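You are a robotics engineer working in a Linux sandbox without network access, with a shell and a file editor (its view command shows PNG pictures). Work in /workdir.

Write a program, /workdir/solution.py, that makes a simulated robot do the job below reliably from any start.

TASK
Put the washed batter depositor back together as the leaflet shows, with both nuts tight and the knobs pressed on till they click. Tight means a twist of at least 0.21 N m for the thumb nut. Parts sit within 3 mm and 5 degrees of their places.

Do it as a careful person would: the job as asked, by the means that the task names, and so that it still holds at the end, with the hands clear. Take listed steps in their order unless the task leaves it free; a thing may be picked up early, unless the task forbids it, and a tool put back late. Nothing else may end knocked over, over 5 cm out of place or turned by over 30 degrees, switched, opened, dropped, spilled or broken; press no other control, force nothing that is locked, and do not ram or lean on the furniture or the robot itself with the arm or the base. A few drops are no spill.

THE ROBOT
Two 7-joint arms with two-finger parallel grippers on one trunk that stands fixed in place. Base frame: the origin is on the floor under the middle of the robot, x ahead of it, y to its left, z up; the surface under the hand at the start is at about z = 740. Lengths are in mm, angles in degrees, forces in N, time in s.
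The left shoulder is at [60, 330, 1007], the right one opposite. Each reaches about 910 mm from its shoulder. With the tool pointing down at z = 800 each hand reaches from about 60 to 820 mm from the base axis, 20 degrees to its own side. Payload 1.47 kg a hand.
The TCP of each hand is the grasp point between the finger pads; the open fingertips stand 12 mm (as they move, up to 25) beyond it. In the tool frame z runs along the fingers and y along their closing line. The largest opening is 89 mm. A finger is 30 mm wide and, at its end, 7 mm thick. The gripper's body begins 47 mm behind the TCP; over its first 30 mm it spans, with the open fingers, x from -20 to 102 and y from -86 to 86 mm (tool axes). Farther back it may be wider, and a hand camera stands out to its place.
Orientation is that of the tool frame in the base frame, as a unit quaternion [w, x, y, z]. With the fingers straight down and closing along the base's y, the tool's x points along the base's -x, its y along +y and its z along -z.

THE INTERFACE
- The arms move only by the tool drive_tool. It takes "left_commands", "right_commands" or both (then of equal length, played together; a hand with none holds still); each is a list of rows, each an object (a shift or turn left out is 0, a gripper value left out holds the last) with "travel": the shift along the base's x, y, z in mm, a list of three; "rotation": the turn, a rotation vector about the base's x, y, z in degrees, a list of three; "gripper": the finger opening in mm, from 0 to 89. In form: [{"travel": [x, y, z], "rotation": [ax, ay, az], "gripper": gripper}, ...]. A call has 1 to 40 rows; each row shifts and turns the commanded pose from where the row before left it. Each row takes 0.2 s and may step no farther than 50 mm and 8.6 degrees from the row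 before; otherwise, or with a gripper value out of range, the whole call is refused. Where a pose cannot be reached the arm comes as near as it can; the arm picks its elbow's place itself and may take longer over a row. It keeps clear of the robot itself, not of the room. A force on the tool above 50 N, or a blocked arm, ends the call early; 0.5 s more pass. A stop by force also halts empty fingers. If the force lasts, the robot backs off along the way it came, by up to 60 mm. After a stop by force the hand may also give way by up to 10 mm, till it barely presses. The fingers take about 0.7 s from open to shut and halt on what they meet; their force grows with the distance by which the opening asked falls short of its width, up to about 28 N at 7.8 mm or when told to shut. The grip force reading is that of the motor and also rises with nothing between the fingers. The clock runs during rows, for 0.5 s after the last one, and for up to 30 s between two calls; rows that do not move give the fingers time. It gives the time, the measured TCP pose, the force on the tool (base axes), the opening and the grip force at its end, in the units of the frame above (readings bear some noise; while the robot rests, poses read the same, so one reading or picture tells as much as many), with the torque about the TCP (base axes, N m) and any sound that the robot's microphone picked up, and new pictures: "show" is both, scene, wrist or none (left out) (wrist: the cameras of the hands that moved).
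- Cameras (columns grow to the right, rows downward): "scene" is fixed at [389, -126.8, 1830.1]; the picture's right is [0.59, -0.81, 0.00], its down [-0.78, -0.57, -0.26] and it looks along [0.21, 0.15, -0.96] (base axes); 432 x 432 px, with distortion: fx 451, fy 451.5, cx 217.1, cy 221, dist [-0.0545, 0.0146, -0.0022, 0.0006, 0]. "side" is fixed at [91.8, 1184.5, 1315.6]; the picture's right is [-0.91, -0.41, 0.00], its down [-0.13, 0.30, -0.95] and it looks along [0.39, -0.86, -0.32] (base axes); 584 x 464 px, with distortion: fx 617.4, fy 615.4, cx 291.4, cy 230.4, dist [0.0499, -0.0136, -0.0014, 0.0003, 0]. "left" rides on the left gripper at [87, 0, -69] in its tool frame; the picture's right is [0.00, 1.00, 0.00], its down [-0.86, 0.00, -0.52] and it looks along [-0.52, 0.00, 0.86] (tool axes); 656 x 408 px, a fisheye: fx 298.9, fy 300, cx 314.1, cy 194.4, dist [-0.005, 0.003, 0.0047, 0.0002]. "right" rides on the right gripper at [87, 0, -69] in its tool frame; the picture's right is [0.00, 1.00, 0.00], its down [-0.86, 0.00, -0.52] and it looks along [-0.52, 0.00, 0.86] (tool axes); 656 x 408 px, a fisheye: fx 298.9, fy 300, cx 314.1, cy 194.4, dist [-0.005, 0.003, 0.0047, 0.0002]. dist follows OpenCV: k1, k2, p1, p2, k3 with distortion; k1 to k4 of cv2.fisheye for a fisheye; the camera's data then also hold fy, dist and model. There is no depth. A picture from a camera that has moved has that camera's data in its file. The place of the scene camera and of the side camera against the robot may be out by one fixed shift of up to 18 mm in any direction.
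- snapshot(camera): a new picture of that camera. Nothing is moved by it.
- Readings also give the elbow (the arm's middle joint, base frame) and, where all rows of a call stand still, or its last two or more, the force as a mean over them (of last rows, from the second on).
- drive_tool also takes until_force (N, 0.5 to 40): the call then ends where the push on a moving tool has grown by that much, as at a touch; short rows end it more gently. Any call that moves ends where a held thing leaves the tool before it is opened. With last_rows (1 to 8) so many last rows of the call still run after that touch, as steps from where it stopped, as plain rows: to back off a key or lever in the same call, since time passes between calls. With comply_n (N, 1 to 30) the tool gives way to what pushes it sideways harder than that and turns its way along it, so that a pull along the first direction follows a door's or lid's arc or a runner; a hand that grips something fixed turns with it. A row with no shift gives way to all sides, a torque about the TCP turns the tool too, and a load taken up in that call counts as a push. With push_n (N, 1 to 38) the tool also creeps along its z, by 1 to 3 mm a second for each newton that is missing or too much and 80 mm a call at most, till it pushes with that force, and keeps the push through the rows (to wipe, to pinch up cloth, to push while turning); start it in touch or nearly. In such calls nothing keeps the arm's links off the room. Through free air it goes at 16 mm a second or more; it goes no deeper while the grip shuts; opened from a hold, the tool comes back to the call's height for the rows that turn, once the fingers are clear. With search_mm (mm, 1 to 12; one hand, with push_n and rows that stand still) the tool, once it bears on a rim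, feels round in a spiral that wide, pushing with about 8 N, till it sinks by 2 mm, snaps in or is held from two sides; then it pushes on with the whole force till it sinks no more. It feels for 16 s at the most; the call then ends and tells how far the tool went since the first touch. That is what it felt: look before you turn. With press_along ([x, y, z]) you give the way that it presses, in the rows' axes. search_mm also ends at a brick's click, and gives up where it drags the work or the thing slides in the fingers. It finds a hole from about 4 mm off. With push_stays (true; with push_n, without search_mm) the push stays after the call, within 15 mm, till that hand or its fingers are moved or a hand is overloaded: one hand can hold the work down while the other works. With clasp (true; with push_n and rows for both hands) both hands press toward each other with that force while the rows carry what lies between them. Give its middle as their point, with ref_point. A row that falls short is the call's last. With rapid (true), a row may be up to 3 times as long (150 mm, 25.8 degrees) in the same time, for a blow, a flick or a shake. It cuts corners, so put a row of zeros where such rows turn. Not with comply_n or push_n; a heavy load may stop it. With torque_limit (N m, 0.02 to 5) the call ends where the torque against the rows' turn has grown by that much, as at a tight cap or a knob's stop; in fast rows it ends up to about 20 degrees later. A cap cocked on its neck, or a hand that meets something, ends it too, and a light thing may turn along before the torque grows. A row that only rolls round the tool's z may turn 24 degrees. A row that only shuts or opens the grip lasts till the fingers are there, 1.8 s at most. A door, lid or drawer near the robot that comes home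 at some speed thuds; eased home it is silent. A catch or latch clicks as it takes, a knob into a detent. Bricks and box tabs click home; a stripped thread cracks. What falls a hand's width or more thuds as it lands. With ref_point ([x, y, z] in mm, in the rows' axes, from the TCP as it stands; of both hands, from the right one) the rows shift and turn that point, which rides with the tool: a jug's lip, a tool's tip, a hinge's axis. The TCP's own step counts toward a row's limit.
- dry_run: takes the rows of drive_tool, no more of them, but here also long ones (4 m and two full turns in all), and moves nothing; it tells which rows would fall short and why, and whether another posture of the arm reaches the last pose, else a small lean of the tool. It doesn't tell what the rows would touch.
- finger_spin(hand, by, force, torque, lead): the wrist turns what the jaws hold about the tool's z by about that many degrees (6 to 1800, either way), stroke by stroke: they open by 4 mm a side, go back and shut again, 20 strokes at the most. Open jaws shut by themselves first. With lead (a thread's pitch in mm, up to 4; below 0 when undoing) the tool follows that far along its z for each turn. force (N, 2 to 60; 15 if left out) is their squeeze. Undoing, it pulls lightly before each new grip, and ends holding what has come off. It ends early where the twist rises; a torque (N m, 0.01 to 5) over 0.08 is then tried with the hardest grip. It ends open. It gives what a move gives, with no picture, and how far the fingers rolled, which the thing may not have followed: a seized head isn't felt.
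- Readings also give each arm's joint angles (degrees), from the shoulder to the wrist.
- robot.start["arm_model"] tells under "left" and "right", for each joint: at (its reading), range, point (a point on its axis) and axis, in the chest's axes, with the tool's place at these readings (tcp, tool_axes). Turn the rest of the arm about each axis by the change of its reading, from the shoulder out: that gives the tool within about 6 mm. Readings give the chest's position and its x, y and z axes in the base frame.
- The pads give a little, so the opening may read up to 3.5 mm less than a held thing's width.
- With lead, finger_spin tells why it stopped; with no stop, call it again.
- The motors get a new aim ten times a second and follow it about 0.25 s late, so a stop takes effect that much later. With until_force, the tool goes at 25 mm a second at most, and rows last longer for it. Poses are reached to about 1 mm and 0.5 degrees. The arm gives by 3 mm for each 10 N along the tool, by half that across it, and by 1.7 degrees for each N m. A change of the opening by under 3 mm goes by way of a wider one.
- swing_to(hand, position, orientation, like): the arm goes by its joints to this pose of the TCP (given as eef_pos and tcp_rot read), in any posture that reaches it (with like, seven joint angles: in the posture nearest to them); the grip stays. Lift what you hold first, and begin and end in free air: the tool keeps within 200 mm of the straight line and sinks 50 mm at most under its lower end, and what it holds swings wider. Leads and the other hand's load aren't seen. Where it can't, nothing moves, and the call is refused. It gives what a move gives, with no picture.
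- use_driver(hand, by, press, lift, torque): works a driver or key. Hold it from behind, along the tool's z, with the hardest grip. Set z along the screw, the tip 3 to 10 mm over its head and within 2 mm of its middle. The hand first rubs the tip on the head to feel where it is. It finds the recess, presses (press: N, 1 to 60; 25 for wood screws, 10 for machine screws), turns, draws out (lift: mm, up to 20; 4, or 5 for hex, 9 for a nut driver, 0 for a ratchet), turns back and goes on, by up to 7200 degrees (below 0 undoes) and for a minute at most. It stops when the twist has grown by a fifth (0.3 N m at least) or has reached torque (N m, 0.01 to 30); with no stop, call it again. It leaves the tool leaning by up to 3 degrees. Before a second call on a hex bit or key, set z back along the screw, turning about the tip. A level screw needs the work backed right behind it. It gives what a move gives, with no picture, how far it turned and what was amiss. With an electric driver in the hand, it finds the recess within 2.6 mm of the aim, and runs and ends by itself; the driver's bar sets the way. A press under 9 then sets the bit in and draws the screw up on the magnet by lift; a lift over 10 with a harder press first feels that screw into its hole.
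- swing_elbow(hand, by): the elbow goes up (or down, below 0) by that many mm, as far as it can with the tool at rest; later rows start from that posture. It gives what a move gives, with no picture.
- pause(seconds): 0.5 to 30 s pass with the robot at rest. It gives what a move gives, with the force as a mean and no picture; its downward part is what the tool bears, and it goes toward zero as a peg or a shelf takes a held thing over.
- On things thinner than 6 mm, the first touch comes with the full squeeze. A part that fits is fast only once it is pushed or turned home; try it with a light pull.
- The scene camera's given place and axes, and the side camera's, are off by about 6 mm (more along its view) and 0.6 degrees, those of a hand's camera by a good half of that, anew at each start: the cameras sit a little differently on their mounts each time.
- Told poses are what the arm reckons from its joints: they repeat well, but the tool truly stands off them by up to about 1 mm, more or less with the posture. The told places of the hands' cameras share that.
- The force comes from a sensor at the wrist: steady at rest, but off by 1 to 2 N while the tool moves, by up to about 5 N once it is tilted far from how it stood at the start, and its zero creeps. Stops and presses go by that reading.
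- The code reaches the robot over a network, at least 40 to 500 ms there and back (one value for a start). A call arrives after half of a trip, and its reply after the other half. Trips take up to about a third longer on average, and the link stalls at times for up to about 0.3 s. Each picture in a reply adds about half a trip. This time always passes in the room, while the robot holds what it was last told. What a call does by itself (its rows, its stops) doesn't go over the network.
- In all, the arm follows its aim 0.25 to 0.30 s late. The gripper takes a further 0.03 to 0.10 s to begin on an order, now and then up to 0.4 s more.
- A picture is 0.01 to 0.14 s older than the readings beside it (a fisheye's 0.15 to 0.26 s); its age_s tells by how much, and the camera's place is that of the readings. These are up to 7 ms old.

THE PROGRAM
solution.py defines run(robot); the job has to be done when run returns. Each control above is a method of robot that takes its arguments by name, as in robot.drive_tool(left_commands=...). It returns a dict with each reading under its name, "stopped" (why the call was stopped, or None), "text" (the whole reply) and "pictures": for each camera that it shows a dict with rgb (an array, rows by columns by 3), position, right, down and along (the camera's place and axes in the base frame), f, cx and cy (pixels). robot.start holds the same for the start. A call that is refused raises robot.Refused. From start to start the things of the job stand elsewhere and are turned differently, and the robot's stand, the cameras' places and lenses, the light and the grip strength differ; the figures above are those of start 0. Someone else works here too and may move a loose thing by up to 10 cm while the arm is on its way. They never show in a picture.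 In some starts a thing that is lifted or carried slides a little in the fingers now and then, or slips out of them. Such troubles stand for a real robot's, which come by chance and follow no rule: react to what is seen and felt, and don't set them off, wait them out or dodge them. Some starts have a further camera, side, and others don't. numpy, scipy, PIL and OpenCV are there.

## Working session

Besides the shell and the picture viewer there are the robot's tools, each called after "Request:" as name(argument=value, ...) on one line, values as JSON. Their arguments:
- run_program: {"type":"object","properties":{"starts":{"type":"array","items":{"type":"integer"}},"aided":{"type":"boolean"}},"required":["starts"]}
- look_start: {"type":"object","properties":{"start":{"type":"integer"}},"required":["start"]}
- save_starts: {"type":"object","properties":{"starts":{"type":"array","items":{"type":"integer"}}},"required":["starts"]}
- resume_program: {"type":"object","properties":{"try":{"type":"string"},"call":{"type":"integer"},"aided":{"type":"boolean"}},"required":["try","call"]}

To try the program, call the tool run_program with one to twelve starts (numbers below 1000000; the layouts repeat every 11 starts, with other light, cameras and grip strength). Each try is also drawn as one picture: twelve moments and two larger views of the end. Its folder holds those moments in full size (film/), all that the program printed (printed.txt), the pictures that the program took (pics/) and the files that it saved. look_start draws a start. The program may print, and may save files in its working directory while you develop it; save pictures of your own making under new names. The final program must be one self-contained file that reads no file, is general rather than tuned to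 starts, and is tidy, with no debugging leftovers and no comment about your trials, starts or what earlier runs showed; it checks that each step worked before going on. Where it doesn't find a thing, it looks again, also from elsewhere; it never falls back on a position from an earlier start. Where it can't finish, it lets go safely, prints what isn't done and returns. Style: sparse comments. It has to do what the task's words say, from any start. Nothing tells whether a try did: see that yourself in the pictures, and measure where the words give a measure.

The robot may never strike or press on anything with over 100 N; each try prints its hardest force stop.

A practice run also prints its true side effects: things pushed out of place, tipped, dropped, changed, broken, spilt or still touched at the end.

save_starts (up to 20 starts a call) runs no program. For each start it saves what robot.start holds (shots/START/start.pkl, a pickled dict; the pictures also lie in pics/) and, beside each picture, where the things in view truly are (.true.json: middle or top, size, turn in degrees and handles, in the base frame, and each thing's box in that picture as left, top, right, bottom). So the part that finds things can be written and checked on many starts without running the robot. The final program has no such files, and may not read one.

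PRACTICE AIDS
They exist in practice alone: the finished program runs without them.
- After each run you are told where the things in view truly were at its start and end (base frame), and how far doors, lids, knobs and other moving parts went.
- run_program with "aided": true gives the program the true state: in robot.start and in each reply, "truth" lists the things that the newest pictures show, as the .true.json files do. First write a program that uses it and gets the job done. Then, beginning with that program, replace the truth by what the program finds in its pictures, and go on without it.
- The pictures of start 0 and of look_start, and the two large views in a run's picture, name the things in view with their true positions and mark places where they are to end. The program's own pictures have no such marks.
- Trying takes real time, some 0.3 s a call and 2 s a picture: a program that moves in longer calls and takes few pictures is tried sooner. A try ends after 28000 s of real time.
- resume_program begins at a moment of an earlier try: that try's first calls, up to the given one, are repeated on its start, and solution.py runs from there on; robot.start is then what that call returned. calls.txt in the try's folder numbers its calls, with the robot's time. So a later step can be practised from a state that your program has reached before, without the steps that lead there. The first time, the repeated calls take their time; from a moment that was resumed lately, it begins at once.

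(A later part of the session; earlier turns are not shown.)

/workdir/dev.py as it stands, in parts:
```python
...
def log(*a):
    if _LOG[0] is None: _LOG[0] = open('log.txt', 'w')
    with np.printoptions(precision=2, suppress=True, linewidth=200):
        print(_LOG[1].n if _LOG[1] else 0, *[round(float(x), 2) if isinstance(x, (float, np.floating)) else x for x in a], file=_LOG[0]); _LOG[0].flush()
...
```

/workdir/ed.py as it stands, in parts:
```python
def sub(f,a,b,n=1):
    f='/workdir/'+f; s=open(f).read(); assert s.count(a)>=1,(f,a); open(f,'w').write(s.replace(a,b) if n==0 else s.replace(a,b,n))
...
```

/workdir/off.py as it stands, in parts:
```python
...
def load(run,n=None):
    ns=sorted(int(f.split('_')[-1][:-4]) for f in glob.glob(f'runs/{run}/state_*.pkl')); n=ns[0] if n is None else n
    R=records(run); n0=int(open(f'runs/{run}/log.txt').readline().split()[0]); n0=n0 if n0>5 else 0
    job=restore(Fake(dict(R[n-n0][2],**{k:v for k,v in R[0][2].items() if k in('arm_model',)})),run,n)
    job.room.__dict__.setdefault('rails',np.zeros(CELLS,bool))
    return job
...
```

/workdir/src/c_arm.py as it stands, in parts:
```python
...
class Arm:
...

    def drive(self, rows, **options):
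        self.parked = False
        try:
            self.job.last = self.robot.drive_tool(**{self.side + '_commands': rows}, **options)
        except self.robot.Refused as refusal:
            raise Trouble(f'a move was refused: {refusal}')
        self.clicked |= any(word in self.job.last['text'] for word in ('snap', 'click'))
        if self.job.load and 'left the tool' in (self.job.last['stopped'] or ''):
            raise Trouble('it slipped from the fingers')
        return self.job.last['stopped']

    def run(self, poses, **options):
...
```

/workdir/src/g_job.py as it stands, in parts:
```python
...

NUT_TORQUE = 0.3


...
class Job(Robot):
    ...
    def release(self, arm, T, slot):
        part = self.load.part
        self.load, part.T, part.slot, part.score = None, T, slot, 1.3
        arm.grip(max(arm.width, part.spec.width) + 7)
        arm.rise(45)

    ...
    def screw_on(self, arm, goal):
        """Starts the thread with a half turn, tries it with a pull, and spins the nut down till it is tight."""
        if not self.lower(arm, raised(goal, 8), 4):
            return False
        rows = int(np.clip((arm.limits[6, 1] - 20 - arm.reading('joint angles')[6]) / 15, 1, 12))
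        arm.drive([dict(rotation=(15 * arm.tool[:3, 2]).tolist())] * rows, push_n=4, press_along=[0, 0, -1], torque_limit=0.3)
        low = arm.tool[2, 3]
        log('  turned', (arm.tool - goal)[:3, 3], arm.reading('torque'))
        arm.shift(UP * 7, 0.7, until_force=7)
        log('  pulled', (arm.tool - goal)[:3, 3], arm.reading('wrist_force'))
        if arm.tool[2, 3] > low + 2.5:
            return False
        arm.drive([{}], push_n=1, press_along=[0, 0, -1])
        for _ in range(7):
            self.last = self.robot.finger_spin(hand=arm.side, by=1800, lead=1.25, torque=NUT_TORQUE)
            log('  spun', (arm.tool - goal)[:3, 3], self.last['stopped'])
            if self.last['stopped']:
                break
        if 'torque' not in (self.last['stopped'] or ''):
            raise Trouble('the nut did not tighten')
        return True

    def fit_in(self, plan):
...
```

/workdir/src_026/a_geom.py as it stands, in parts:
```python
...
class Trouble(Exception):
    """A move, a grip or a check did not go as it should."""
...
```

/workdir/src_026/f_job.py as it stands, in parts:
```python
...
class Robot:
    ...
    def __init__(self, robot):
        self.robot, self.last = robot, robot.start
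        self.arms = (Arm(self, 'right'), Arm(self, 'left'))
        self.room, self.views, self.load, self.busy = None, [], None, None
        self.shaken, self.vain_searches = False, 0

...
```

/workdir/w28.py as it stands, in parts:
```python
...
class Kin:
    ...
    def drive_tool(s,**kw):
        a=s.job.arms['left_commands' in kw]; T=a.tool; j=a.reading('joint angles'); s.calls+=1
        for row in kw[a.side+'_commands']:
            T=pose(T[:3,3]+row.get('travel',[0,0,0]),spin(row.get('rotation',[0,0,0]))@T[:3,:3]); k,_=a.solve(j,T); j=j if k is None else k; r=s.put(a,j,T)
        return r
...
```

```bash
cd /workdir && cat src/d_room.py
```

```text
# ---------------------------------------------------------------- the room

CORNER, CELL, CELLS = np.array([120.0, -860.0]), 2.0, (520, 860)


def disc(diameter):
    return cv2.getStructuringElement(cv2.MORPH_ELLIPSE, (2 * int(diameter / 2) + 1,) * 2)


def cell_of(points):
    ij = np.rint((np.asarray(points)[..., :2] - CORNER) / CELL).astype(int)
    return np.clip(ij[..., 0], 0, CELLS[0] - 1), np.clip(ij[..., 1], 0, CELLS[1] - 1)


def footprint(points):
    return cv2.convexHull(np.int32(np.column_stack(cell_of(points)[::-1])))


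def under(points, grow):
    """The cells under these points and round them."""
    mask = cv2.fillConvexPoly(np.zeros(CELLS, np.uint8), footprint(points), 1)
    return cv2.dilate(mask, disc(2 * grow / CELL)) > 0


def zone_round(point, reach):
    return point[0] - reach, point[0] + reach, point[1] - reach, point[1] + reach


def postures(kind, step):
    """The leans and bearings in which a part may lie, upright first."""
    return [(lean, bearing) for lean in (0,) + SPECS[kind].leans for bearing in range(0, 360, step if lean % 180 else 360)]


class Part:
    def __init__(self, kind, T, score=0.0, slot=None):
        self.kind, self.shape, self.spec = kind, SHAPES[kind], SPECS[kind]
        self.T, self.score, self.slot = T, score, slot
        self.misses, self.relays, self.tried = 0, 0, ()

    @property
    def at(self):
        return apply(self.T, self.shape.middle)

    @property
    def points(self):
        return apply(self.T, self.shape.all_points)

    @property
    def fallen(self):
        return self.kind not in FLAT and lean_of(self.T) > 40

    @property
    def form(self):
        """The shape by which its pose is measured."""
        return ALL_ROUND.get(self.kind, self.shape) if self.fallen else self.shape.face

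    def locate(self, T, views, moves, reaches, stiff):
        """Its pose and match. From some sides the glass of a lying barrel hardly shows, and its collar has to do."""
        forms = (self.form, self.shape) if self.kind == 'barrel' and self.fallen else (self.form,)
        return max((fit(form, T, views, moves, reaches, stiff) for form in forms), key=lambda f: f[1])

    @property
    def moves(self):
        """The ways in which its pose on the table is open."""
        if self.kind in FLAT:
            return SLIDE_AND_TURN
        if not 40 < lean_of(self.T) < 155:
            return SLIDE
        return np.vstack([SLIDE_AND_TURN, np.r_[0, 0, 0, unit(np.cross(UP, self.T[:3, 2]))]])

    def examine(self, views):
        """Tries every way in which it may lie, for a part whose colour shows much the same in all. Gives the best and its match."""
        fits, ray = [], self.at - views[0].eye
        for lean, bearing in postures(self.kind, 30):
            rest = self.shape.resting(self.points[:, 2].min(), lean, bearing)
            at = self.at + ray * (apply(rest, self.shape.middle) - self.at)[2] / ray[2]
            T, match = fit(ALL_ROUND[self.kind], pose(at * [1, 1, 0]) @ rest, views, SLIDE_AND_TURN if lean % 180 else SLIDE, stiff=0.05)
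            fits.append((T, match - 0.1 * (lean > 0) * views[0].pixel(at)))
        return max(fits, key=lambda f: f[1])

    def gone(self, view):
        """Whether the view plainly shows the mat where the part should be."""
        size = view.pixel(self.at)
        if size > 0.06 * self.shape.radius + 0.8 or not view.shows(self.at[None])[0]:
            return False
        points, normals = self.shape.outline(self.T, view.eye, 40)
        probes = points - (2.0 if self.kind == 'barrel' else 3.0) * normals
        return view.has('mat', probes).mean() > 0.62 and view.has(self.shape.colour, probes).mean() < 0.2

    def succeed(self, others):
        """Takes over what was learnt under earlier entries for the same thing."""
        for other in filter(self.clashes, others):
            self.misses, self.relays = max(self.misses, other.misses), max(self.relays, other.relays)
            self.tried = max(self.tried, other.tried, key=len)

    def distance(self, other):
        return np.linalg.norm((self.at - other.at)[:2])

    def clashes(self, other):
        room = 0.72 * (min(self.shape.radius, 40) + min(other.shape.radius, 40))
        return self.shape.colour == other.shape.colour and self.distance(other) < room

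    def like(self, other):
        return self.kind == other.kind and (self.kind in FASTENERS or self.T[:3, 2] @ other.T[:3, 2] > 0.7)


class Room:
    """What stands on the table. Space is free where the mat has been seen through it."""
    LEVELS = np.array([3.0, 18.0, 33.0, 48.0])

    def __init__(self, frame):
        xs, ys = (CORNER[i] + 0.5 * CELL + np.arange(0, CELLS[i], 2) * CELL for i in (0, 1))
        self.voxels = np.stack(np.meshgrid(xs, ys, TABLE + self.LEVELS, indexing='ij'), -1).astype(np.float32)
        self.mat, self.seen = np.zeros((2,) + self.voxels.shape[:3], np.int16)
        self.frame, self.parts, self.toppled = frame, [], {'nozzle'}
        self.rails = np.zeros(CELLS, bool)

    def carve(self, view):
        uv = view.project(self.voxels)
        shown = sample(view.clear, uv) > 0
        self.seen += shown
        self.mat += shown & (sample(view.maps['mat'], uv) > 150)

    def vacate(self, part):
        if part.kind not in FLAT and part.points[:, 2].min() < TABLE + 4:
            self.mat[(under(part.points, 3) & ~self.beyond)[::2, ::2]] += 2

    def pin_fixtures(self):
        """Keeps what stands on the mat for good from being worn away by its reflections in later views."""
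        free = self.beyond | self.rails | under(apply(self.frame, FRAME_TOPS[0]), 50)
        for part in self.loose():
            free |= under(part.points, 12)
        core = cv2.morphologyEx(np.uint8(self.fixture & ~free), cv2.MORPH_OPEN, disc(16))
        core = cv2.erode(core, disc(3))[::2, ::2, None] & (self.seen > 3) & (self.LEVELS < 40)
        self.mat[core > 0] = -10000

    def chart(self):
        """Works out the heights of the fixtures and of what lies beyond the mat."""
        solid = np.uint8((self.mat < 2) & ((self.mat < 1) | (self.seen > 3))).repeat(2, 0).repeat(2, 1)
        foot = cv2.morphologyEx(solid[..., 0], cv2.MORPH_OPEN, disc(20))
        labels = cv2.connectedComponents(foot)[1]
        self.beyond = (labels > 0) & np.isin(labels, np.r_[labels[0], labels[-1], labels[:, 0], labels[:, -1]])
        self.fixture = foot > 0
        inside = np.nonzero((~self.beyond[70:330]).mean(0) > 0.5)[0]
        self.sides = CORNER[1] + CELL * inside[[0, -1]]
        beyond = np.uint8(self.beyond)
        near = cv2.dilate(beyond, np.ones((71, 71), np.uint8)) > 0
        low = np.float32((solid * (self.LEVELS + 12)).max(2) * (~near | (solid[..., 0] > 0)))
        for part in self.loose():
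            if part.kind not in FLAT and part.score > 1.25 and part.points[:, 2].min() < TABLE + 4:
                low[under(part.points, 3)] = 0
        low[self.rails] = np.minimum(low[self.rails], REST_TOP)
        low[under(apply(self.frame, FRAME_TOPS[0]), 12)] = 0
        low = cv2.morphologyEx(cv2.morphologyEx(low, cv2.MORPH_CLOSE, disc(3)), cv2.MORPH_OPEN, disc(5))
        broad = cv2.dilate(cv2.morphologyEx(beyond, cv2.MORPH_OPEN, np.ones((91, 91), np.uint8)), disc(25)) > 0
        leaning = np.minimum(12 + 2.1 * CELL * cv2.distanceTransform(beyond, cv2.DIST_L2, 5), 280)
        self.ground = np.where(self.beyond, np.where(broad, leaning, 240), low)
        self.ground[:, :inside[0]] = self.ground[:, inside[-1]:] = 330
        self.ground[:70] = 0

    def tops(self, parts):
        tops = np.full(CELLS, TABLE, np.float32)
        solids = [apply(self.frame, solid) for solid in FRAME_EDGES.solids] + [apply(p.T, solid) for p in parts for solid in p.shape.bulk]
        for points in sorted(solids, key=lambda points: points[:, 2].max()):
            cv2.fillConvexPoly(tops, footprint(points), points[:, 2].max())
        return tops

    def heights(self, without=None, parts=None):
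        """The height of the top of things over each cell, leaving out one part and what it lies on."""
        ground, tops = np.float32(self.ground + TABLE), self.tops([p for p in parts or self.parts if p is not without])
        if without and without.slot is None:
            near, foot = under(without.points, 45) & ~self.beyond, without.points[:, 2].min()
            ground[near & (self.rails | ~self.fixture) if without.kind in FLAT else under(without.points, 8) & ~self.fixture] = TABLE
            if foot > TABLE + 5:
                tops[near & (tops < foot + 3) & (tops > foot - 5)] = foot - 5
                if self.ground[cell_of(without.at)]:
                    ground[near] = np.minimum(ground[near], foot - 5)
        return np.maximum(ground, tops)

    def suited(self, view, kind):
        """For a white part, the view without the pale things that it would not stand out against."""
        if SHAPES[kind].colour != 'white':
            return view
        if view.plain is None:
            tops = np.where(self.beyond, 1, (self.ground - 10) * self.fixture) + TABLE
            tops = np.maximum(tops, self.tops([p for p in self.parts if p.kind in FLAT or p.slot is not None]))
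            rays, pale = view.rays(), False
            rays = rays / np.maximum(-rays[..., 2:], 0.05)
            for z in np.arange(TABLE + 0.5, min(tops.max(), view.eye[2]), 6):
                pale = pale | (tops[cell_of(view.eye + rays * (view.eye[2] - z))] > z)
            view.plain = copy(view)
            view.plain.clear = view.clear * cv2.resize(cv2.erode(np.uint8(~pale), disc(3)), view.clear.shape[::-1])
        return view.plain

    def hidden(self, point, eye):
        """Whether the depositor stands between the eye and a point."""
        top = max([SHELF] + [p.spec.seat + p.shape.height for p in self.parts if p.slot is not None])
        line = apply(np.linalg.inv(self.frame), np.linspace(point, eye, 80))
        within = (abs(line[:, 0]) < 31) & (abs(line[:, 1]) < 139) & (line[:, 2] < top + 3)
        return within.any() and not (within[0] and line[0, 2] > SHELF)

    def loose(self, kind=None):
        return [p for p in self.parts if p.slot is None and kind in (None, p.kind)]

    def open_slots(self, kind):
        return [s for s in SPECS[kind].slots if not any(p.kind == kind and p.slot == s for p in self.parts)]

    def missing(self, kind):
        return len(self.open_slots(kind)) > sum(p.misses < 2 for p in self.loose(kind))

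    def spot(self, view, kind, level, zone, aloft=False):
        """The round parts of a kind that the view shows on the mat, or aloft on something at this level."""
        shape, rests = SHAPES[kind], postures(kind, 15)[:None if kind in self.toppled else 1]

        def possible(at):
            barred = self.fixture if shape.colour == 'white' else self.beyond
            return aloft or not (barred[cell_of(at)] or self.hidden(at, view.eye))

        view = view if aloft else self.suited(view, kind)
        hits = [(score, T) for lean, bearing in rests
                for score, T in search(view, shape, shape.resting(level, lean, bearing), zone, 0.42 if lean else 0.5)
                if possible(apply(T, shape.middle))]
        tried = []
        for score, T in sorted(hits, key=lambda hit: -hit[0]):
            part = Part(kind, T)
            if sum(part.clashes(p) and part.like(p) for p in tried) < 3:
                part.T, match = fit(shape, T, [view], part.moves, stiff=0.1 if part.fallen else 0.02)
                if kind == 'barrel' and part.fallen:
                    part.T, glass = fit(part.form, part.T, [view], SLIDE_AND_TURN, (2, 1), 0.1)
                    body = apply(part.T, block((-7, 0, 7), (-7, 0, 7), (10, 18, 26)))
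                    match = 0.5 * match + 0.8 * glass + 0.3 * (view.shows(body) - view.has('mat', body)).mean()
                part.score = score + match - 0.1 * view.pixel(part.at) - 0.12 * part.fallen
                tried.append(part)
        return [part for part in tried if part.score > 1.1]

    def weigh(self, part, views):
        """Refines a find with the nearest views that show it, and rates it by how well they all agree."""
        views = [view for view in views if view.shows(part.points[::9]).mean() > 0.8 and not self.hidden(part.at, view.eye)]
        views = [self.suited(view, part.kind) for view in sorted(views, key=lambda view: view.pixel(part.at))[:4]]
        if views and part.kind in FASTENERS and part.kind in self.toppled:
            part.T, match = part.examine(views[:2])
            part.score = 0.5 * part.score + match + 0.2
        elif len(views) > 1:
            part.T, match = fit(part.form if part.fallen else part.shape, part.T, views, part.moves, (5, 2.5, 1), 0.1)
            part.score = 0.5 * part.score + match

    def merge(self, found, views):
        """Takes in what was found, and drops what the views show not to be there."""
        for part in self.loose():
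            if any(view.pixel(part.at) < 1.2 and view.shows(part.at[None])[0] for view in views):
                part.score = min(part.score, 1.3)
        fresh, kept = [], []
        for part in sorted(found, key=lambda p: -p.score):
            if sum(part.clashes(p) and part.like(p) for p in fresh) < 3:
                self.weigh(part, views)
                fresh.append(part)
        for part in sorted(self.loose() + fresh, key=lambda p: -p.score):
            rival = next((p for p in kept if p.clashes(part)), None)
            if rival:
                rival.succeed([part])
            elif not any(part.gone(view) for view in views):
                if part.score > 1.25 or sum(p.kind == part.kind for p in kept) < len(self.open_slots(part.kind)):
                    kept.append(part)
        self.parts = [p for p in self.parts if p.slot is not None] + kept

    def notice(self, views, zone=ZONE):
        """Brings the list of loose round parts up to date from views that show the same state."""
        level, kinds = self.frame[2, 3], [k for k in SPECS if k not in FLAT and self.open_slots(k)]
        self.merge([p for view in views for kind in kinds for p in self.spot(view, kind, level, zone)], views)
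        kinds = [k for k in kinds if self.missing(k) and k not in self.toppled]
        if kinds:
            self.toppled.update(kinds)
            self.merge([p for view in views for kind in kinds for p in self.spot(view, kind, level, zone)], views)
        self.chart()

    def in_slot(self, kind, seat, views):
        """The pose of the part that the views show at a seat or not far above it, or None."""
        shape, moves, found = IN_PLACE.get(kind, SHAPES[kind].face), np.eye(6)[:3] * [[0.3], [0.3], [1]], []
        for height in np.arange(0, min(SPECS[kind].entry, 30) + 5, 4):
            T, match = fit(shape, raised(seat, height), views, moves, (3, 1.5, 0.7), stiff=1.0)
            colour = max(view.has(SHAPES[kind].colour, apply(T, BARE[kind])).mean() for view in views)
            found.append((match + 0.3 * colour - 0.004 * height, match, colour, T))
        _, match, colour, T = max(found, key=lambda f: f[0])
        log('  in slot', kind, (T - seat)[:3, 3], match, colour)
        return T if match > 0.45 and colour > 0.42 and np.linalg.norm((T - seat)[:2, 3]) < 3 else None

    def cocked(self, seat, view):
        """The pose of a barrel that leans in its cup, or None."""
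        tilts = [spin(UP * bearing) @ spin([0, lean, 0]) for lean in (14, 28) for bearing in range(0, 360, 30)]
        fits = [fit(ALL_ROUND['barrel'], seat @ pose(UP * 19 * np.hypot(*R[:2, 2]), R), [view], FREE, (4, 2, 1), 0.3) for R in tilts]
        fits = [(T, match) for T, match in fits if match > 0.6 and lean_of(T) > 8 and np.hypot(*(T - seat)[:2, 3]) < 10
                and view.has('white', apply(T, BARE['barrel'])).mean() > 0.75]
        return max(fits, key=lambda f: f[1], default=(None, 0))[0]

    def notice_seated(self, kind, view):
        """Seeks parts that have fallen into their places, or nearly so."""
        for slot in self.open_slots(kind):
            seat = self.frame @ pose((0, slot, SPECS[kind].seat))
            T = self.in_slot(kind, seat, [view])
            home = T is not None and abs((T - seat)[2, 3]) < 2.5 and kind not in FASTENERS
            if T is None and kind == 'barrel':
                T = self.cocked(seat, view)
            if T is not None:
                part = Part(kind, seat, slot=slot) if home else Part(kind, T, 2.0)
                part.succeed(self.loose(kind))
                self.parts = [p for p in self.parts if p.kind != kind or not p.clashes(part)] + [part]

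    def notice_aloft(self, kind, view):
        """Seeks round parts that have fallen onto the depositor or onto something else."""
        fitted, found = [p for p in self.parts if p.slot is not None], []
        tops = np.maximum(self.tops(fitted + [p for p in self.loose() if p.kind in FLAT]), TABLE + self.ground * self.fixture * ~self.beyond)
        near = under(circle(240, 0, *view.eye[:2]), 0) & (tops > TABLE + 10)
        for level in np.unique(np.rint(tops[near] / 3) * 3):
            top = cv2.morphologyEx(np.uint8(near & (abs(tops - level) < 2)), cv2.MORPH_OPEN, disc(5))
            if top.any():
                spread, cells = cv2.dilate(top, disc(8)), np.argwhere(top) * CELL + CORNER
                zone = np.column_stack([cells.min(0) - 20, cells.max(0) + 20]).ravel()
                found += [part for part in self.spot(view, kind, np.median(tops[top > 0]), zone, True)
                          if spread[cell_of(part.at)] and part.score > 1.38 and not any(part.clashes(p) and part.like(p) for p in fitted)]
        self.merge(found, [view])

    def notice_astray(self, kind, views):
        """Seeks parts that have fallen and are not to be seen on the mat."""
        self.toppled.add(kind)
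        if kind in FLAT:
            self.notice_flat(kind, views)
            if any(np.hypot(*(p.T - self.frame)[:2, 3]) < 6 and abs(p.T[:3, 1] @ self.frame[:3, 1]) > 0.997 for p in self.loose(kind)):
                self.notice_seated(kind, views[-1])
        else:
            self.notice_seated(kind, views[-1])
            if self.missing(kind):
                self.notice_aloft(kind, views[-1])

    def notice_flat(self, kind, views):
        """Seeks the plate or the bar: on its rest, or if it has fallen at any height and askew."""
        shape, found, astray = SHAPES[kind], [], kind in self.toppled
        barred = self.beyond | (under(apply(self.frame, FRAME_TOPS[1]), 0) & (not astray))
        moves, reaches = (np.eye(6), (8, 6, 4, 2, 1)) if astray else (SLIDE_AND_TURN, (4, 2, 1))
        for view in views[-1:] if astray else views:
            for level in np.arange(0, shape.height + SPECS[kind].seat + 30, REST_TOP) if astray else [REST_TOP]:
                for T in search_flat(view, shape, self.frame[2, 3] + level, lambda points: barred[cell_of(points)]):
                    T, match = fit(shape.face, T, [view], moves, (6, 3, 1.5, 1), 0.1 if astray else 0.02)
                    inside = apply(T, BARE[kind])
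                    inside = inside[view.shows(inside)]
                    if len(inside) > 8 and view.has('mat', inside).mean() < 0.2 and not barred[cell_of(T[:3, 3])]:
                        shade = sample(view.image, view.project(inside))[:, 0]
                        if ((shade < 0.62) == (kind == 'bar')).mean() > 0.8:
                            found.append(Part(kind, T, match - shade.std() / shade.mean()))
        found = sorted(found, key=lambda p: -p.score)[:8]
        for part in found:
            near = sorted(views, key=lambda view: view.pixel(part.at) - view.shows(part.points).mean())[:3]
            part.T, match = fit(shape.face, part.T, near, moves, reaches)
            part.score = (part.score + match) / 2
        log('flat', [(round(p.score, 2), p.at, turn_of(p.T[:3, :3]).round(1)) for p in sorted(found, key=lambda p: -p.score)[:4]])
        best = max(found, key=lambda p: p.score, default=None)
        if best and best.score > (0.6 if astray else 0.5):
            best.score += 1
            best.succeed(self.loose(kind))
            best.relays = max(best.relays, int(astray))
            self.parts = [p for p in self.parts if p.kind != kind or not p.clashes(best) and p.misses] + [best]
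            if not astray:
                self.rails |= under(best.points, 20)
            self.chart()
```

```bash
cd /workdir && for r in runs/02[0346]_*; do awk -v r=$(basename $r) '/ grip nut/{g=$5} /finge /{match($0,/fingers rolled: [0-9.-]*/); s=s" "substr($0,RSTART+16,RLENGTH-18); match($0,/strokes: [0-9]*/); s=s"/"substr($0,RSTART+9,RLENGTH-9)} / spun /{ if ($0 !~ /None/) {print r, "grip", g, s, ($0~/torque/?"T":"!!"); s=""} }' $r/log.txt; done | column -c 200 | head -70
```

```text
bash: column: command not found
```

```bash
cd /workdir && for r in runs/02[0346]_*; do awk -v r=$(basename $r) '/ grip nut/{g=$5} /finge /{match($0,/fingers rolled: [0-9.-]*/); s=s" "substr($0,RSTART+16,RLENGTH-18); match($0,/strokes: [0-9]*/); s=s"/"substr($0,RSTART+9,RLENGTH-9)} / spun /{ if ($0 !~ /None/) {print substr(r,3,1) substr(r,10), "g", g, s, ($0~/torque/?"T":"!!"); s=""} }' $r/log.txt; done | sort -k3,3n | paste - - | head -50
```

```text
026 g 18.1  1130/7 900/6 659/9 1/2 T	694 g 18.3  1130/7 900/6 348/7 780/7 1/2 T
478 g 18.4  980/6 900/6 601/8 43/5 T	478 g 18.9  1110/7 900/6 109/3 T
694 g 19.1  990/7 890/6 281/8 250/8 2/5 !!	690 g 19.2  990/7 900/6 639/6 198/4 T
026 g 19.3  990/7 900/6 278/9 325/8 59/4 T	694 g 19.3  314/6 T
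690 g 20.7  1130/7 900/6 421/8 609/6 651/8 603/8 T	025 g 21.5  1000/7 890/6 85/3 T
699 g 21.5  990/7 900/6 114/4 T	030 g 22.2  990/7 900/6 303/6 T
356 g 22.2  1110/7 900/6 107/3 T	695 g 22.2  1130/7 900/6 283/10 T
472 g 22.3  990/7 890/6 107/3 T	691 g 22.3  990/7 900/6 109/3 T
031 g 22.4  1100/7 910/6 108/3 T	473 g 22.4  1130/7 900/6 107/3 T
698 g 22.4  1130/7 900/6 599/9 1/2 T	696 g 22.5  990/7 900/6 107/3 T
698 g 22.5  1000/7 890/6 542/8 375/9 1/2 T	362 g 22.6  1100/7 910/6 110/3 T
466 g 22.6  990/7 900/6 84/3 T	468 g 22.6  990/7 900/6 107/3 T
470 g 22.6  1130/7 900/6 145/5 T	470 g 22.6  990/7 890/6 308/6 T
692 g 22.6  990/7 900/6 105/3 T	029 g 22.7  990/7 900/6 84/4 T
029 g 22.8  1130/7 900/6 255/8 T	356 g 22.8  980/6 900/6 107/3 T
357 g 23.0  990/7 900/6 297/6 T	357 g 23.1  1110/7 900/6 318/7 T
692 g 23.1  1110/7 900/6 109/3 T	360 g 23.2  1130/7 890/6 226/7 T
474 g 23.2  1110/7 1005/9 T	696 g 23.2  1130/7 900/6 108/3 T
697 g 23.5  1130/7 900/6 85/3 T	697 g 23.5  990/7 900/6 640/8 1/2 T
030 g 23.6  1130/7 900/6 85/3 T	468 g 23.6  1110/7 900/6 108/3 T
027 g 24.0  1130/7 900/6 303/7 T	691 g 24.0  990/7 890/6 109/3 T
695 g 24.5  990/7 900/6 109/3 T	693 g 25.3  1100/7 910/6 108/3 T
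025 g 25.6  990/7 890/6 109/3 T	699 g 25.6  1110/7 1060/8 2/2 T
362 g 26.9  990/7 900/6 110/3 T	472 g 27.1  1110/7 900/6 107/3 T
474 g 27.2  990/7 900/6 110/3 T	466 g 27.6  1100/7 910/6 107/3 T
027 g 27.7  980/6 900/6 108/3 T	360 g 27.8  980/6 900/6 110/3 T
```

```bash
cd /workdir && cat ed.py && python3 - <<'E'
from ed import *
import re
def sub1(f,a,b):
    s=open(f).read(); assert s.count(a)==1,(f,a,s.count(a)); open(f,'w').write(s.replace(a,b))
sub1('src/g_job.py',"NUT_TORQUE = 0.3\n","NUT_TORQUES = (0.3, 0.3, 0.3, 0.26, 0.26, 0.26)  # the lower one is for pads that slip before the higher\n")
sub1('src/g_job.py',"""        for _ in range(7):
            self.last = self.robot.finger_spin(hand=arm.side, by=1800, lead=1.25, torque=NUT_TORQUE)
            log('  spun', (arm.tool - goal)[:3, 3], self.last['stopped'])
            if self.last['stopped']:
                break
        if 'torque' not in (self.last['stopped'] or ''):
            raise Trouble('the nut did not tighten')
        return True
""","""        for torque in NUT_TORQUES:
            stopped = arm.order(self.robot.finger_spin, hand=arm.side, by=1800, lead=1.25, torque=torque)
            log('  spun', (arm.tool - goal)[:3, 3], stopped)
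            if stopped and 'torque' in stopped:
                return True
            if stopped or np.linalg.norm((arm.tool - goal)[:2, 3]) > 2.5:
                break
        self.release(arm, goal @ self.load.held, None)
        raise Trouble('the nut did not tighten')
""")
sub1('src/c_arm.py',"""    def drive(self, rows, **options):
        self.parked = False
        try:
            self.job.last = self.robot.drive_tool(**{self.side + '_commands': rows}, **options)
        except self.robot.Refused as refusal:
            raise Trouble(f'a move was refused: {refusal}')
        self.clicked |= any(word in self.job.last['text'] for word in ('snap', 'click'))
        if self.job.load and 'left the tool' in (self.job.last['stopped'] or ''):
            raise Trouble('it slipped from the fingers')
        return self.job.last['stopped']
""","""    def order(self, control, **arguments):
        \"\"\"Works one of the robot's controls. Tells why it stopped early, if it did.\"\"\"
        try:
            self.job.last = control(**arguments)
        except self.robot.Refused as refusal:
            raise Trouble(f'a move was refused: {refusal}')
        return self.job.last['stopped']

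    def drive(self, rows, **options):
        stopped = self.order(self.robot.drive_tool, **{self.side + '_commands': rows}, **options)
        self.clicked |= any(word in self.job.last['text'] for word in ('snap', 'click'))
        if self.job.load and 'left the tool' in (stopped or ''):
            raise Trouble('it slipped from the fingers')
        return stopped
""")
E
grep -n "parked" src/*.py dev.py off.py
```

```text
def sub(f,a,b,n=1):
    f='/workdir/'+f; s=open(f).read(); assert s.count(a)>=1,(f,a); open(f,'w').write(s.replace(a,b) if n==0 else s.replace(a,b,n))
def between(f,a,b,new):
    f='/workdir/'+f; s=open(f).read(); i=s.index(a); j=s.index(b,i+1) if b else len(s); open(f,'w').write(s[:i]+new+s[j:])
src/c_arm.py:23:        self.fix, self.frame, self.opening, self.parked, self.clicked = np.eye(4), None, 89.0, False, False
src/e_plan.py:171:                yield Plan(best[0] + awkward + 0.5 * arm.parked, arm, part, grip, tools[best[2]], best[1])
src/f_job.py:60:        arm.parked, self.busy = True, None
```

```bash
cd /workdir && ./B 026_start91 540 580 200; echo; ./C 026_start99 168 190 | cut -c1-200
```

```text
541 lowered [ 0.29 -0.5 1.27] [1.1 0.2 0.5]
544 in slot piston [0.59 0.02 1.82] 0.71 0.71
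544 CHECKPOINT bar 1 1359.9
550 TROUBLE it was not found, or there is no way to take it
556 flat []
556 seek bar [652.7 118.7] [(([690.35, 60.39, 770.94]), 35, 1.3)]
558 flat [((0.46), ([645.32, -93.19, 757.3 ]), ([ 31.4, -0.9, 177. ])), ((0.46), ([647.29, -61.11, 746.56]), ([ -1.8, -12.5, 0.2])), ((0.44), ([646.4 , -59.74, 750.54]), ([ -0.9, -36. , 0.8])), ((0.42
558 seek bar [590. 138.] [(([690.35, 60.39, 770.94]), 35, 1.3)]
560 flat [((0.24), ([718.21, -75.49, 873.26]), ([ -0.2, -16.5, -0.2])), ((0.23), ([712.84, -83.98, 858.38]), ([-2. , -0.3, 0.7])), ((0.22), ([ 688.28, -117.33, 801.19]), ([-2.9, 3.3, 0.8])), ((0.2), (
560 seek bar [790. 138.] [(([690.35, 60.39, 770.94]), 35, 1.3)]
565 flat [((0.29), ([637.33, -64.09, 875.54]), ([-0.3, 6.6, -0.2]))]
565 seek bar [590. -52.] [(([690.35, 60.39, 770.94]), 35, 1.3)]
571 flat [((0.46), ([693.36, 115.41, 755.96]), ([ 27.5, -27.4, 86.9])), ((0.43), ([698.16, 105.01, 737.92]), ([ 25.8, -26.1, 87.5]))]
571 seek bar [590. 328.] [(([690.35, 60.39, 770.94]), 35, 1.3)]
576 flat [((0.37), ([726.32, -60.37, 822.02]), ([ 0.5, 44.9, 0.4])), ((0.34), ([707.37, -98.67, 846.34]), ([ 17. , 0.3, 179.2])), ((0.18), ([739.34, -65.84, 881.82]), ([-2.7, 51.2, -0.4])), ((0.17), (
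576 seek bar [790. -52.] [(([690.35, 60.39, 770.94]), 35, 1.3)]

168     swing r 0  [480.8, -331.2, 898.5] F [0.1, -0.9, 0.1] w 42.4 0.0 E -335  
169     drive r 7  [479.0, -330.4, 1059.8] F [-0.1, -0.9, 0.3] w 42.4 0.1 E -342  
170     drive l 7  [479.8, 328.8, 887.7] F [-0.2, 0.0, -0.4] w 52.8 0.1 E 324  
171     drive l 13  [492.2, 48.7, 887.2] F [-0.1, -0.4, -0.1] w 52.8 0.0 E 306  
172     drive l 1  [492.2, 49.0, 887.1] F [-0.1, -0.3, 0.0] w 56.8 0.0 E 306  
173     drive l 3  [493.0, 48.8, 871.8] F [0.3, -0.5, -0.2] w 56.8 0.0 E 306  
174     drive l 2 {'show': 'wrist'} [492.9, 48.8, 871.9] F [0.2, -0.3, -0.3] w 56.8 0.1 E 306  
174   sight 1 [498.77  12.37 743.49] 0.76 free [498.26  12.17 742.68] 48.49 0.78
174 plan nozzle [492.41  27.81 757.81] 49 left 6.42 [112.39 -12.  ] 57 0.0 [-67.53  37.38] 0 
175     drive l 7  [482.7, 50.7, 872.0] F [0.2, -0.5, -0.3] w 56.8 0.0 E 292  
176     drive l 3  [482.9, 50.5, 878.0] F [-0.2, -0.3, -0.6] w 56.8 0.0 E 294  
177     drive l 4  [483.0, 51.1, 824.8] F [0.0, 0.0, -0.1] w 56.8 0.0 E 285  
178     drive l 2 {'show': 'wrist'} [482.9, 51.1, 824.7] F [0.3, -0.1, -0.3] w 56.8 0.1 E 285  
178   sight 2 [501.76  13.25 744.57] 0.46 free [500.92  12.7  739.01] 45.41 0.56
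178 TROUBLE the arm fell short
179     pause r 0 {'seconds': 2} [479.0, -330.4, 1059.5] F [0.3, -0.9, 0.4] w 42.4 0.1 E -342  
180     drive l 1  [482.9, 51.1, 824.7] F [0.4, -0.4, -0.5] w 64.8 0.0 E 285  
181     drive l 6 {'until_force': 15} [482.5, 51.0, 900.2] F [-0.1, -0.3, -0.5] w 64.8 0.0 E 295  
182     drive l 2 {'show': 'wrist'} [482.4, 50.9, 900.0] F [-0.2, -0.5, -0.6] w 64.8 0.0 E 295  
182 CHECKPOINT nozzle 1 409.9
182 CHECKPOINT nozzle 1 409.9
182 plan nozzle [485.31  22.61 756.92] 56 left 5.65 [ 78.3 -12. ] 57 0.0 [44.97 44.09] 0 
183     drive l 3  [482.1, 51.0, 875.2] F [0.0, -0.3, -0.4] w 64.8 0.1 E 292  
184     drive l 7  [491.3, 48.5, 876.2] F [0.1, -0.2, -0.1] w 64.8 0.1 E 297  
185     drive l 1  [491.2, 48.6, 876.0] F [0.1, -0.2, -0.1] w 56.8 0.1 E 297  
186     drive l 2 {'show': 'wrist'} [491.2, 48.6, 876.1] F [-0.1, -0.1, -0.1] w 56.8 0.1 E 297  
186   sight 1 [481.61   5.75 744.33] 0.91 free [481.74   5.76 744.68] 55.15 0.91
186 plan nozzle [485.6   23.28 757.01] 55 left 9.3 [ 77.19 -12.  ] 57 0.0 [52.47 42.83] 0 
187     drive l 4  [491.4, 46.7, 824.0] F [0.1, -0.4, -0.4] w 56.8 0.1 E 293  
188     drive l 2 {'show': 'wrist'} [491.4, 46.7, 824.2] F [0.1, -0.3, -0.5] w 56.8 0.0 E 293  
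188   sight 2 [480.85   5.65 744.89] 0.9 free [480.93   5.46 745.2 ] 56.94 0.88
189     drive l 2  [491.7, 48.5, 822.6] F [0.1, -0.3, -0.2] w 56.8 0.0 E 295  
190     drive l 8 {'until_force': 5} [490.9, 48.5, 785.1] F [-0.1, -0.5, -0.4] w 56.8 0.1 E 291  
```

```bash
cd /workdir && python3 - <<'E'
from ed import *
sub('src/c_arm.py',"self.fix, self.frame, self.opening, self.parked, self.clicked = np.eye(4), None, 89.0, False, False","self.fix, self.frame, self.opening, self.clicked = np.eye(4), None, 89.0, False")
sub('src/c_arm.py',"""    @property
    def tool(self):""","""    @property
    def parked(self):
        return self.job.busy is not self

    @property
    def tool(self):""")
sub('src/f_job.py',"        arm.parked, self.busy = True, None\n","        self.busy = None\n")
E
grep -n "parked" src/*.py; grep -n -i "flat\|plan bar\|seek\|TROUBLE" runs/026_start91/log.txt | sed -e 's/np.float64//g; s/array//g' | tr -s ' ' | cut -c1-260 | head -40
```

```text
src/c_arm.py:34:    def parked(self):
src/e_plan.py:171:                yield Plan(best[0] + awkward + 0.5 * arm.parked, arm, part, grip, tools[best[2]], best[1])
76:70 flat [((0.86), ([ 678.05, -391.99, 764.5 ]), ([ 0., 0., 90.])), ((0.86), ([ 678.04, -391.98, 764.5 ]), ([ 0., 0., 90.])), ((0.81), ([ 678.04, -391.99, 764.5 ]), ([ 0., 0., 90.])), ((0.77), ([ 678.05, -391.99, 764.5 ]), ([ 0., 0., 90.]))]
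77:70 flat [((0.17), ([620.41, 63.44, 760.5 ]), ([ 0. , 0. , 88.2])), ((0.13), ([616.03, 65.4 , 760.5 ]), ([ 0. , 0. , 96.6])), ((0.06), ([676.63, 68.73, 760.5 ]), ([ 0. , 0. , 85.9]))]
86:78 flat [((0.7), ([690.35, 60.39, 770.94]), ([-24. , 30.5, 91.6])), ((0.64), ([675.06, 75.09, 746.88]), ([-19.7, 28.3, 93.4])), ((0.54), ([692.56, 68.12, 758.31]), ([-26.1, 24.3, 86.1])), ((0.46), ([730.93, 12.26, 849.64]), ([-39. , 32.6, 78.8]))]
87:78 seek bar [ 797.91 -129.8 ] [(([690.35, 60.39, 770.94]), 35, (1.7))]
342:262 plan barrel [682.31 341.32 788. ] 0 left 1.83 [ 0. 18.] 49 62.0 [-67.51 18. ] 0 
352:270 plan barrel [682.87 338.75 788.16] 0 left 5.2 [ 0. 18.] 49 62.0 [-67.51 18. ] 0 
398:304 plan barrel [620.92 203.1 788. ] 0 left 1.64 [-67.5 24. ] 49 0.0 [-52.51 24. ] 0 
405:309 plan barrel [621.21 202.9 788.16] 0 left 5.6 [-67.5 24. ] 49 0.0 [-52.51 24. ] 0 
429:325 plan barrel [474.96 115.13 788. ] 0 left 2.69 [-90. 36.] 49 -62.0 [-60.01 36. ] 0 
436:330 plan barrel [475.56 115.2 788.16] 0 left 6.4 [-90. 36.] 49 -62.0 [-60.01 36. ] 0 
735:550 TROUBLE it was not found, or there is no way to take it
742:556 flat []
743:556 seek bar [652.7 118.7] [(([690.35, 60.39, 770.94]), 35, 1.3)]
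746:558 flat [((0.46), ([645.32, -93.19, 757.3 ]), ([ 31.4, -0.9, 177. ])), ((0.46), ([647.29, -61.11, 746.56]), ([ -1.8, -12.5, 0.2])), ((0.44), ([646.4 , -59.74, 750.54]), ([ -0.9, -36. , 0.8])), ((0.42), ([639.6 , -47.98, 790.09]), ([-16.1, 8.2, 178.9]))]
747:558 seek bar [590. 138.] [(([690.35, 60.39, 770.94]), 35, 1.3)]
750:560 flat [((0.24), ([718.21, -75.49, 873.26]), ([ -0.2, -16.5, -0.2])), ((0.23), ([712.84, -83.98, 858.38]), ([-2. , -0.3, 0.7])), ((0.22), ([ 688.28, -117.33, 801.19]), ([-2.9, 3.3, 0.8])), ((0.2), ([718.16, -84.28, 873.32]), ([ -0.1, -16.9, -0.3]))]
751:560 seek bar [790. 138.] [(([690.35, 60.39, 770.94]), 35, 1.3)]
757:565 flat [((0.29), ([637.33, -64.09, 875.54]), ([-0.3, 6.6, -0.2]))]
758:565 seek bar [590. -52.] [(([690.35, 60.39, 770.94]), 35, 1.3)]
765:571 flat [((0.46), ([693.36, 115.41, 755.96]), ([ 27.5, -27.4, 86.9])), ((0.43), ([698.16, 105.01, 737.92]), ([ 25.8, -26.1, 87.5]))]
766:571 seek bar [590. 328.] [(([690.35, 60.39, 770.94]), 35, 1.3)]
772:576 flat [((0.37), ([726.32, -60.37, 822.02]), ([ 0.5, 44.9, 0.4])), ((0.34), ([707.37, -98.67, 846.34]), ([ 17. , 0.3, 179.2])), ((0.18), ([739.34, -65.84, 881.82]), ([-2.7, 51.2, -0.4])), ((0.17), ([732.93, -64.1 , 849.42]), ([-47.6, -0.7, 173.6]))]
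773:576 seek bar [790. -52.] [(([690.35, 60.39, 770.94]), 35, 1.3)]
781:583 flat [((0.25), ([730.99, 61.97, 840.82]), ([11.9, 1.5, -2.3])), ((0.21), ([742.31, 72.62, 883.16]), ([ 0.7, 11.5, 3.3])), ((0.1), ([726.8 , 81.51, 804.13]), ([ 8.7, 3.9, -5. ])), ((0.07), ([718.78, 67.45, 855.55]), ([ 10. , -6.7, 165.4]))]
782:583 seek bar [790. 328.] [(([690.35, 60.39, 770.94]), 35, 1.3)]
790:590 flat [((0.48), ([238.18, 239.15, 841.27]), ([-37.1, -1.9, 175. ])), ((0.46), ([250.89, 230.01, 863.12]), ([-47.3, -2.2, 172.2])), ((0.4), ([639.08, -98.83, 750.18]), ([-0.4, 44.3, -0.1])), ((0.37), ([ 632.62, -103.85, 758.29]), ([ 2.6, 44.9, 5.3]))]
791:590 seek bar [400. 138.] [(([690.35, 60.39, 770.94]), 35, 1.3)]
794:592 flat [((0.54), ([292.6 , 155.14, 868.42]), ([-11.8, -0.5, 179.3])), ((0.54), ([292.5 , 91.83, 868.34]), ([ 0.3, -7.3, -0.3])), ((0.53), ([292.6 , 137.52, 868.46]), ([ 0.5, -7.5, -0.5])), ((0.52), ([292.5 , 120.41, 868.31]), ([ 0.5, -7.4, -0.5]))]
795:592 seek bar [400. -52.] [(([690.35, 60.39, 770.94]), 35, 1.3)]
798:594 flat []
799:594 seek bar [400. 328.] [(([690.35, 60.39, 770.94]), 35, 1.3)]
802:596 flat [((0.84), ([ 654.97, -462.44, 760.3 ]), ([-1. , 1.3, 96.9])), ((0.84), ([ 654.97, -462.44, 760.3 ]), ([-1. , 1.3, 96.9])), ((0.84), ([ 654.98, -462.44, 760.3 ]), ([-1. , 1.3, 96.9])), ((0.47), ([ 656.5 , -436.99, 795.69]), ([ 11.9, -11. , 96.8]))]
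803:596 seek bar [ 590. -242.] [(([690.35, 60.39, 770.94]), 35, 1.3), (([ 654.97, -462.44, 760.3 ]), 1, (1.84))]
805:596 plan bar [ 654.97 -462.44 760.3 ] 1 right 0.43 [ 6.89 -0.23] 35 0.0 [-89.95 0. ] 0 
811:600 plan bar [ 654.34 -461.86 761.13] 1 right 4.2 [ 7.01 -0.23] 35 0.0 [-89.95 0. ] 0 
```

```bash
cd /workdir && grep -n -i "flat\|plan bar\|seek\|TROUBLE" runs/024_start72/log.txt | sed -e 's/np.float64//g; s/array//g' | tr -s ' ' | cut -c1-260 | head -30; cat off.py
```

```text
72:66 flat [((0.92), ([ 677.98, -291.8 , 764.42]), ([ 0. , 0. , 90.2])), ((0.92), ([ 677.98, -291.81, 764.42]), ([ 0. , 0. , 90.2])), ((0.91), ([ 677.98, -291.8 , 764.42]), ([ 0. , 0. , 90.2])), ((0.89), ([ 677.98, -291.8 , 764.42]), ([ 0. , 0. , 90.2]))]
73:66 flat [((0.89), ([ 677.93, -358.56, 760.42]), ([ 0. , 0. , 88.2])), ((0.75), ([ 677.93, -358.56, 760.42]), ([ 0. , 0. , 88.2])), ((0.52), ([634.13, 165.17, 760.42]), ([ 0. , 0. , 89.8])), ((0.43), ([619.2 , 165.18, 760.42]), ([ 0. , 0. , 89.7]))]
327:249 plan barrel [700.25 394.94 787.92] 0 left 0.45 [-75. 6.] 49 62.0 [-82.36 6. ] 0 
334:254 plan barrel [700.29 395.81 788.03] 0 left 4.4 [-75. 6.] 49 62.0 [-82.36 6. ] 0 
365:277 plan barrel [775.01 325.27 787.92] 0 left 1.16 [-37.5 12. ] 49 0.0 [-67.36 12. ] 0 
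372:282 plan barrel [775.29 325.45 788.03] 0 left 4.85 [-30. 12.] 49 0.0 [-67.36 12. ] 0 
388:293 TROUBLE it slipped from the fingers
402:303 plan barrel [835.68 187.87 787.92] 0 left 2.72 [ 0. 30.] 49 -62.0 [-82.36 30. ] 0 
410:309 plan barrel [835.49 187.38 788.03] 0 left 6.0 [ 0. 30.] 49 -62.0 [-82.36 30. ] 0 
439:330 plan barrel [551.71 101.81 787.92] 0 left 0.93 [-82.5 12. ] 49 0.0 [-67.36 12. ] 0 
446:335 plan barrel [551.87 102.26 788.03] 0 left 4.8 [-82.5 12. ] 49 0.0 [-67.36 12. ] 0 
500:374 TROUBLE it slipped from the fingers
509:382 flat [((0.69), ([ 678.94, -228.01, 757.96]), ([-32.7, 21.1, 112. ])), ((0.57), ([ 679.46, -229.03, 759. ]), ([-26.8, 17.3, 113.2])), ((0.54), ([ 679.44, -228.99, 758.93]), ([-27. , 17.5, 113.2])), ((0.49), ([ 679.45, -229.04, 759.08]), ([-26.8, 17.3, 1
510:382 seek plate [ 680.6 -187.5] [(([ 678.94, -228.01, 757.96]), 33, (1.69))]
532:394 TROUBLE the hand met something
562:414 TROUBLE the hand met something
571:422 flat [((0.65), ([ 678.73, -227.46, 757.32]), ([-33.4, 21.4, 111.9])), ((0.55), ([ 678.72, -227.46, 757.22]), ([-33.3, 21.3, 111.9])), ((0.53), ([ 678.74, -227.44, 756.91]), ([-33.3, 21.3, 111.9])), ((0.35), ([ 678.72, -227.47, 757.18]), ([-33.3, 21.3, 
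572:422 seek plate [ 660.5 -244.4] [(([ 678.73, -227.46, 757.32]), 33, (1.65))]
576:425 flat [((0.56), ([ 678.56, -227.34, 758.53]), ([-33.6, 21.6, 111.9])), ((0.51), ([ 678.56, -227.34, 758.55]), ([-33.5, 21.6, 111.9])), ((0.44), ([ 678.56, -227.33, 758.37]), ([-33.5, 21.6, 111.9])), ((0.13), ([ 680.88, -232.63, 761.12]), ([-25.6, 15.4, 
577:425 seek plate [ 590. -332.] [(([ 678.73, -227.46, 757.32]), 33, (1.65))]
581:428 flat [((0.83), ([ 679.4 , -229.1 , 758.65]), ([-26.5, 16.9, 113.2])), ((0.83), ([ 679.41, -229.1 , 758.65]), ([-26.5, 16.9, 113.2])), ((0.83), ([ 679.4 , -229.1 , 758.65]), ([-26.6, 16.9, 113.2])), ((0.59), ([ 679.39, -229.1 , 758.67]), ([-26.5, 16.9, 
582:428 seek plate [ 590. -142.] [(([ 679.4 , -229.1 , 758.65]), 26, (1.83))]
585:430 flat [((0.59), ([ 678.13, -227.49, 761.75]), ([-34.6, 22.2, 111.6])), ((0.51), ([ 678.14, -227.48, 761.75]), ([-34.7, 22.2, 111.6])), ((0.37), ([ 905.4 , -612.64, 808.17]), ([-4.9, 2. , 91.9])), ((0.15), ([ 874.62, -157.51, 859.03]), ([ 5.3, -18.7, 3. 
586:430 seek plate [ 790. -332.] [(([ 679.4 , -229.1 , 758.65]), 26, 1.3)]
589:432 flat [((0.73), ([ 679.33, -229.21, 758.91]), ([-25.9, 16.6, 113.3])), ((0.64), ([ 678.75, -227.8 , 760.77]), ([-33.9, 22.4, 111.7])), ((0.38), ([683.74, -35.43, 824.45]), ([ 6.1, 6.7, -1.5])), ((0.27), ([682.23, -32.76, 819.89]), ([-3.9, -3.4, 1.3]))]
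590:432 seek plate [ 790. -142.] [(([ 679.33, -229.21, 758.91]), 26, (1.73))]
597:438 flat [((0.37), ([ 641.17, -225.63, 795.94]), ([ 7.4, -1.3, 113.9])), ((0.35), ([616.86, -71.16, 800.46]), ([ 1.5, -2.7, 1.4])), ((0.34), ([609.53, -42.68, 810.05]), ([ 1. , -9.4, 0.8])), ((0.32), ([616.74, -33.46, 800.58]), ([ 2. , -3.1, 1.8]))]
598:438 seek plate [ 400. -332.] [(([ 679.33, -229.21, 758.91]), 26, (1.73))]
601:440 flat [((0.81), ([ 679.12, -228.06, 758.11]), ([-31.7, 20.6, 112.1])), ((0.81), ([ 679.12, -228.06, 758.11]), ([-31.7, 20.6, 112.1])), ((0.45), ([659.65, -40.71, 756.98]), ([ 2.2, -16.5, 1.3])), ((0.43), ([654.88, -24.32, 762.26]), ([ -3.1, -14.3, -2.1]
602:440 seek plate [ 400. -142.] [(([ 679.12, -228.06, 758.11]), 32, (1.81))]
from u1 import *
import types,json
from w1 import truth
G=globals()
exec(open('dev.py').read().split('def restore')[1].split('def run(')[0].join(['def restore','']),G); _pk=pickle
NAMES={'nozzle':'nozzle','seal ring':'ring','barrel':'barrel','piston':'piston','knob':'knob','clamp plate':'plate','push bar':'bar'}
class Fake:
    class Refused(Exception): pass
    def __init__(s,start): s.start=start
def load(run,n=None):
    ns=sorted(int(f.split('_')[-1][:-4]) for f in glob.glob(f'runs/{run}/state_*.pkl')); n=ns[0] if n is None else n
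    R=records(run); n0=int(open(f'runs/{run}/log.txt').readline().split()[0]); n0=n0 if n0>5 else 0
    job=restore(Fake(dict(R[n-n0][2],**{k:v for k,v in R[0][2].items() if k in('arm_model',)})),run,n)
    job.room.__dict__.setdefault('rails',np.zeros(CELLS,bool))
    return job
def compare(job,s):
    left=list(job.room.loose()); out=[]
    for t in truth(s):
        k=NAMES[t['name']]; c=np.array(t['centre'])
        m=[p for p in left if p.kind==k and np.linalg.norm((p.at-c)[:2])<14]
        if not m: out.append(f'MISSING {k} {c} tilt {t["tilt"]}'); continue
        left.remove(m[0]); e=np.linalg.norm((m[0].at-c)[:2])
        if e>3.5 or abs(lean_of(m[0].T)-t['tilt'])>8 or m[0].score<1.3: out.append(f'{k} e={e:.1f} lean {lean_of(m[0].T):.0f}/{t["tilt"]} s={m[0].score:.2f}')
    out+=[f'+{p.kind} {p.at.round()[:2]} {lean_of(p.T):.0f} {p.score:.2f}' for p in left]
    return '; '.join(out)
class Replay:
    class Refused(Exception): pass
    def __init__(s,run,n):
        s.R=records(run); s.n=n; s.start=dict(s.R[n][2],arm_model=s.R[0][2]['arm_model'])
    def __getattr__(s,name):
        def call(**kw):
            s.n+=1; nm,k,r=s.R[s.n]
            if nm!=name or ('show' in kw)!=('show' in k): raise SystemExit(f'diverged at {s.n}')
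            if isinstance(r,str): raise s.Refused(r)
            return decoded(r)
        return call
def before(run,call): return max(n for n in (int(f.split('_')[-1][:-4]) for f in glob.glob(f'runs/{run}/state_*.pkl')) if n<call)
def replay(run,call):
    n=before(run,call); return restore(Replay(run,n),run,n)
```

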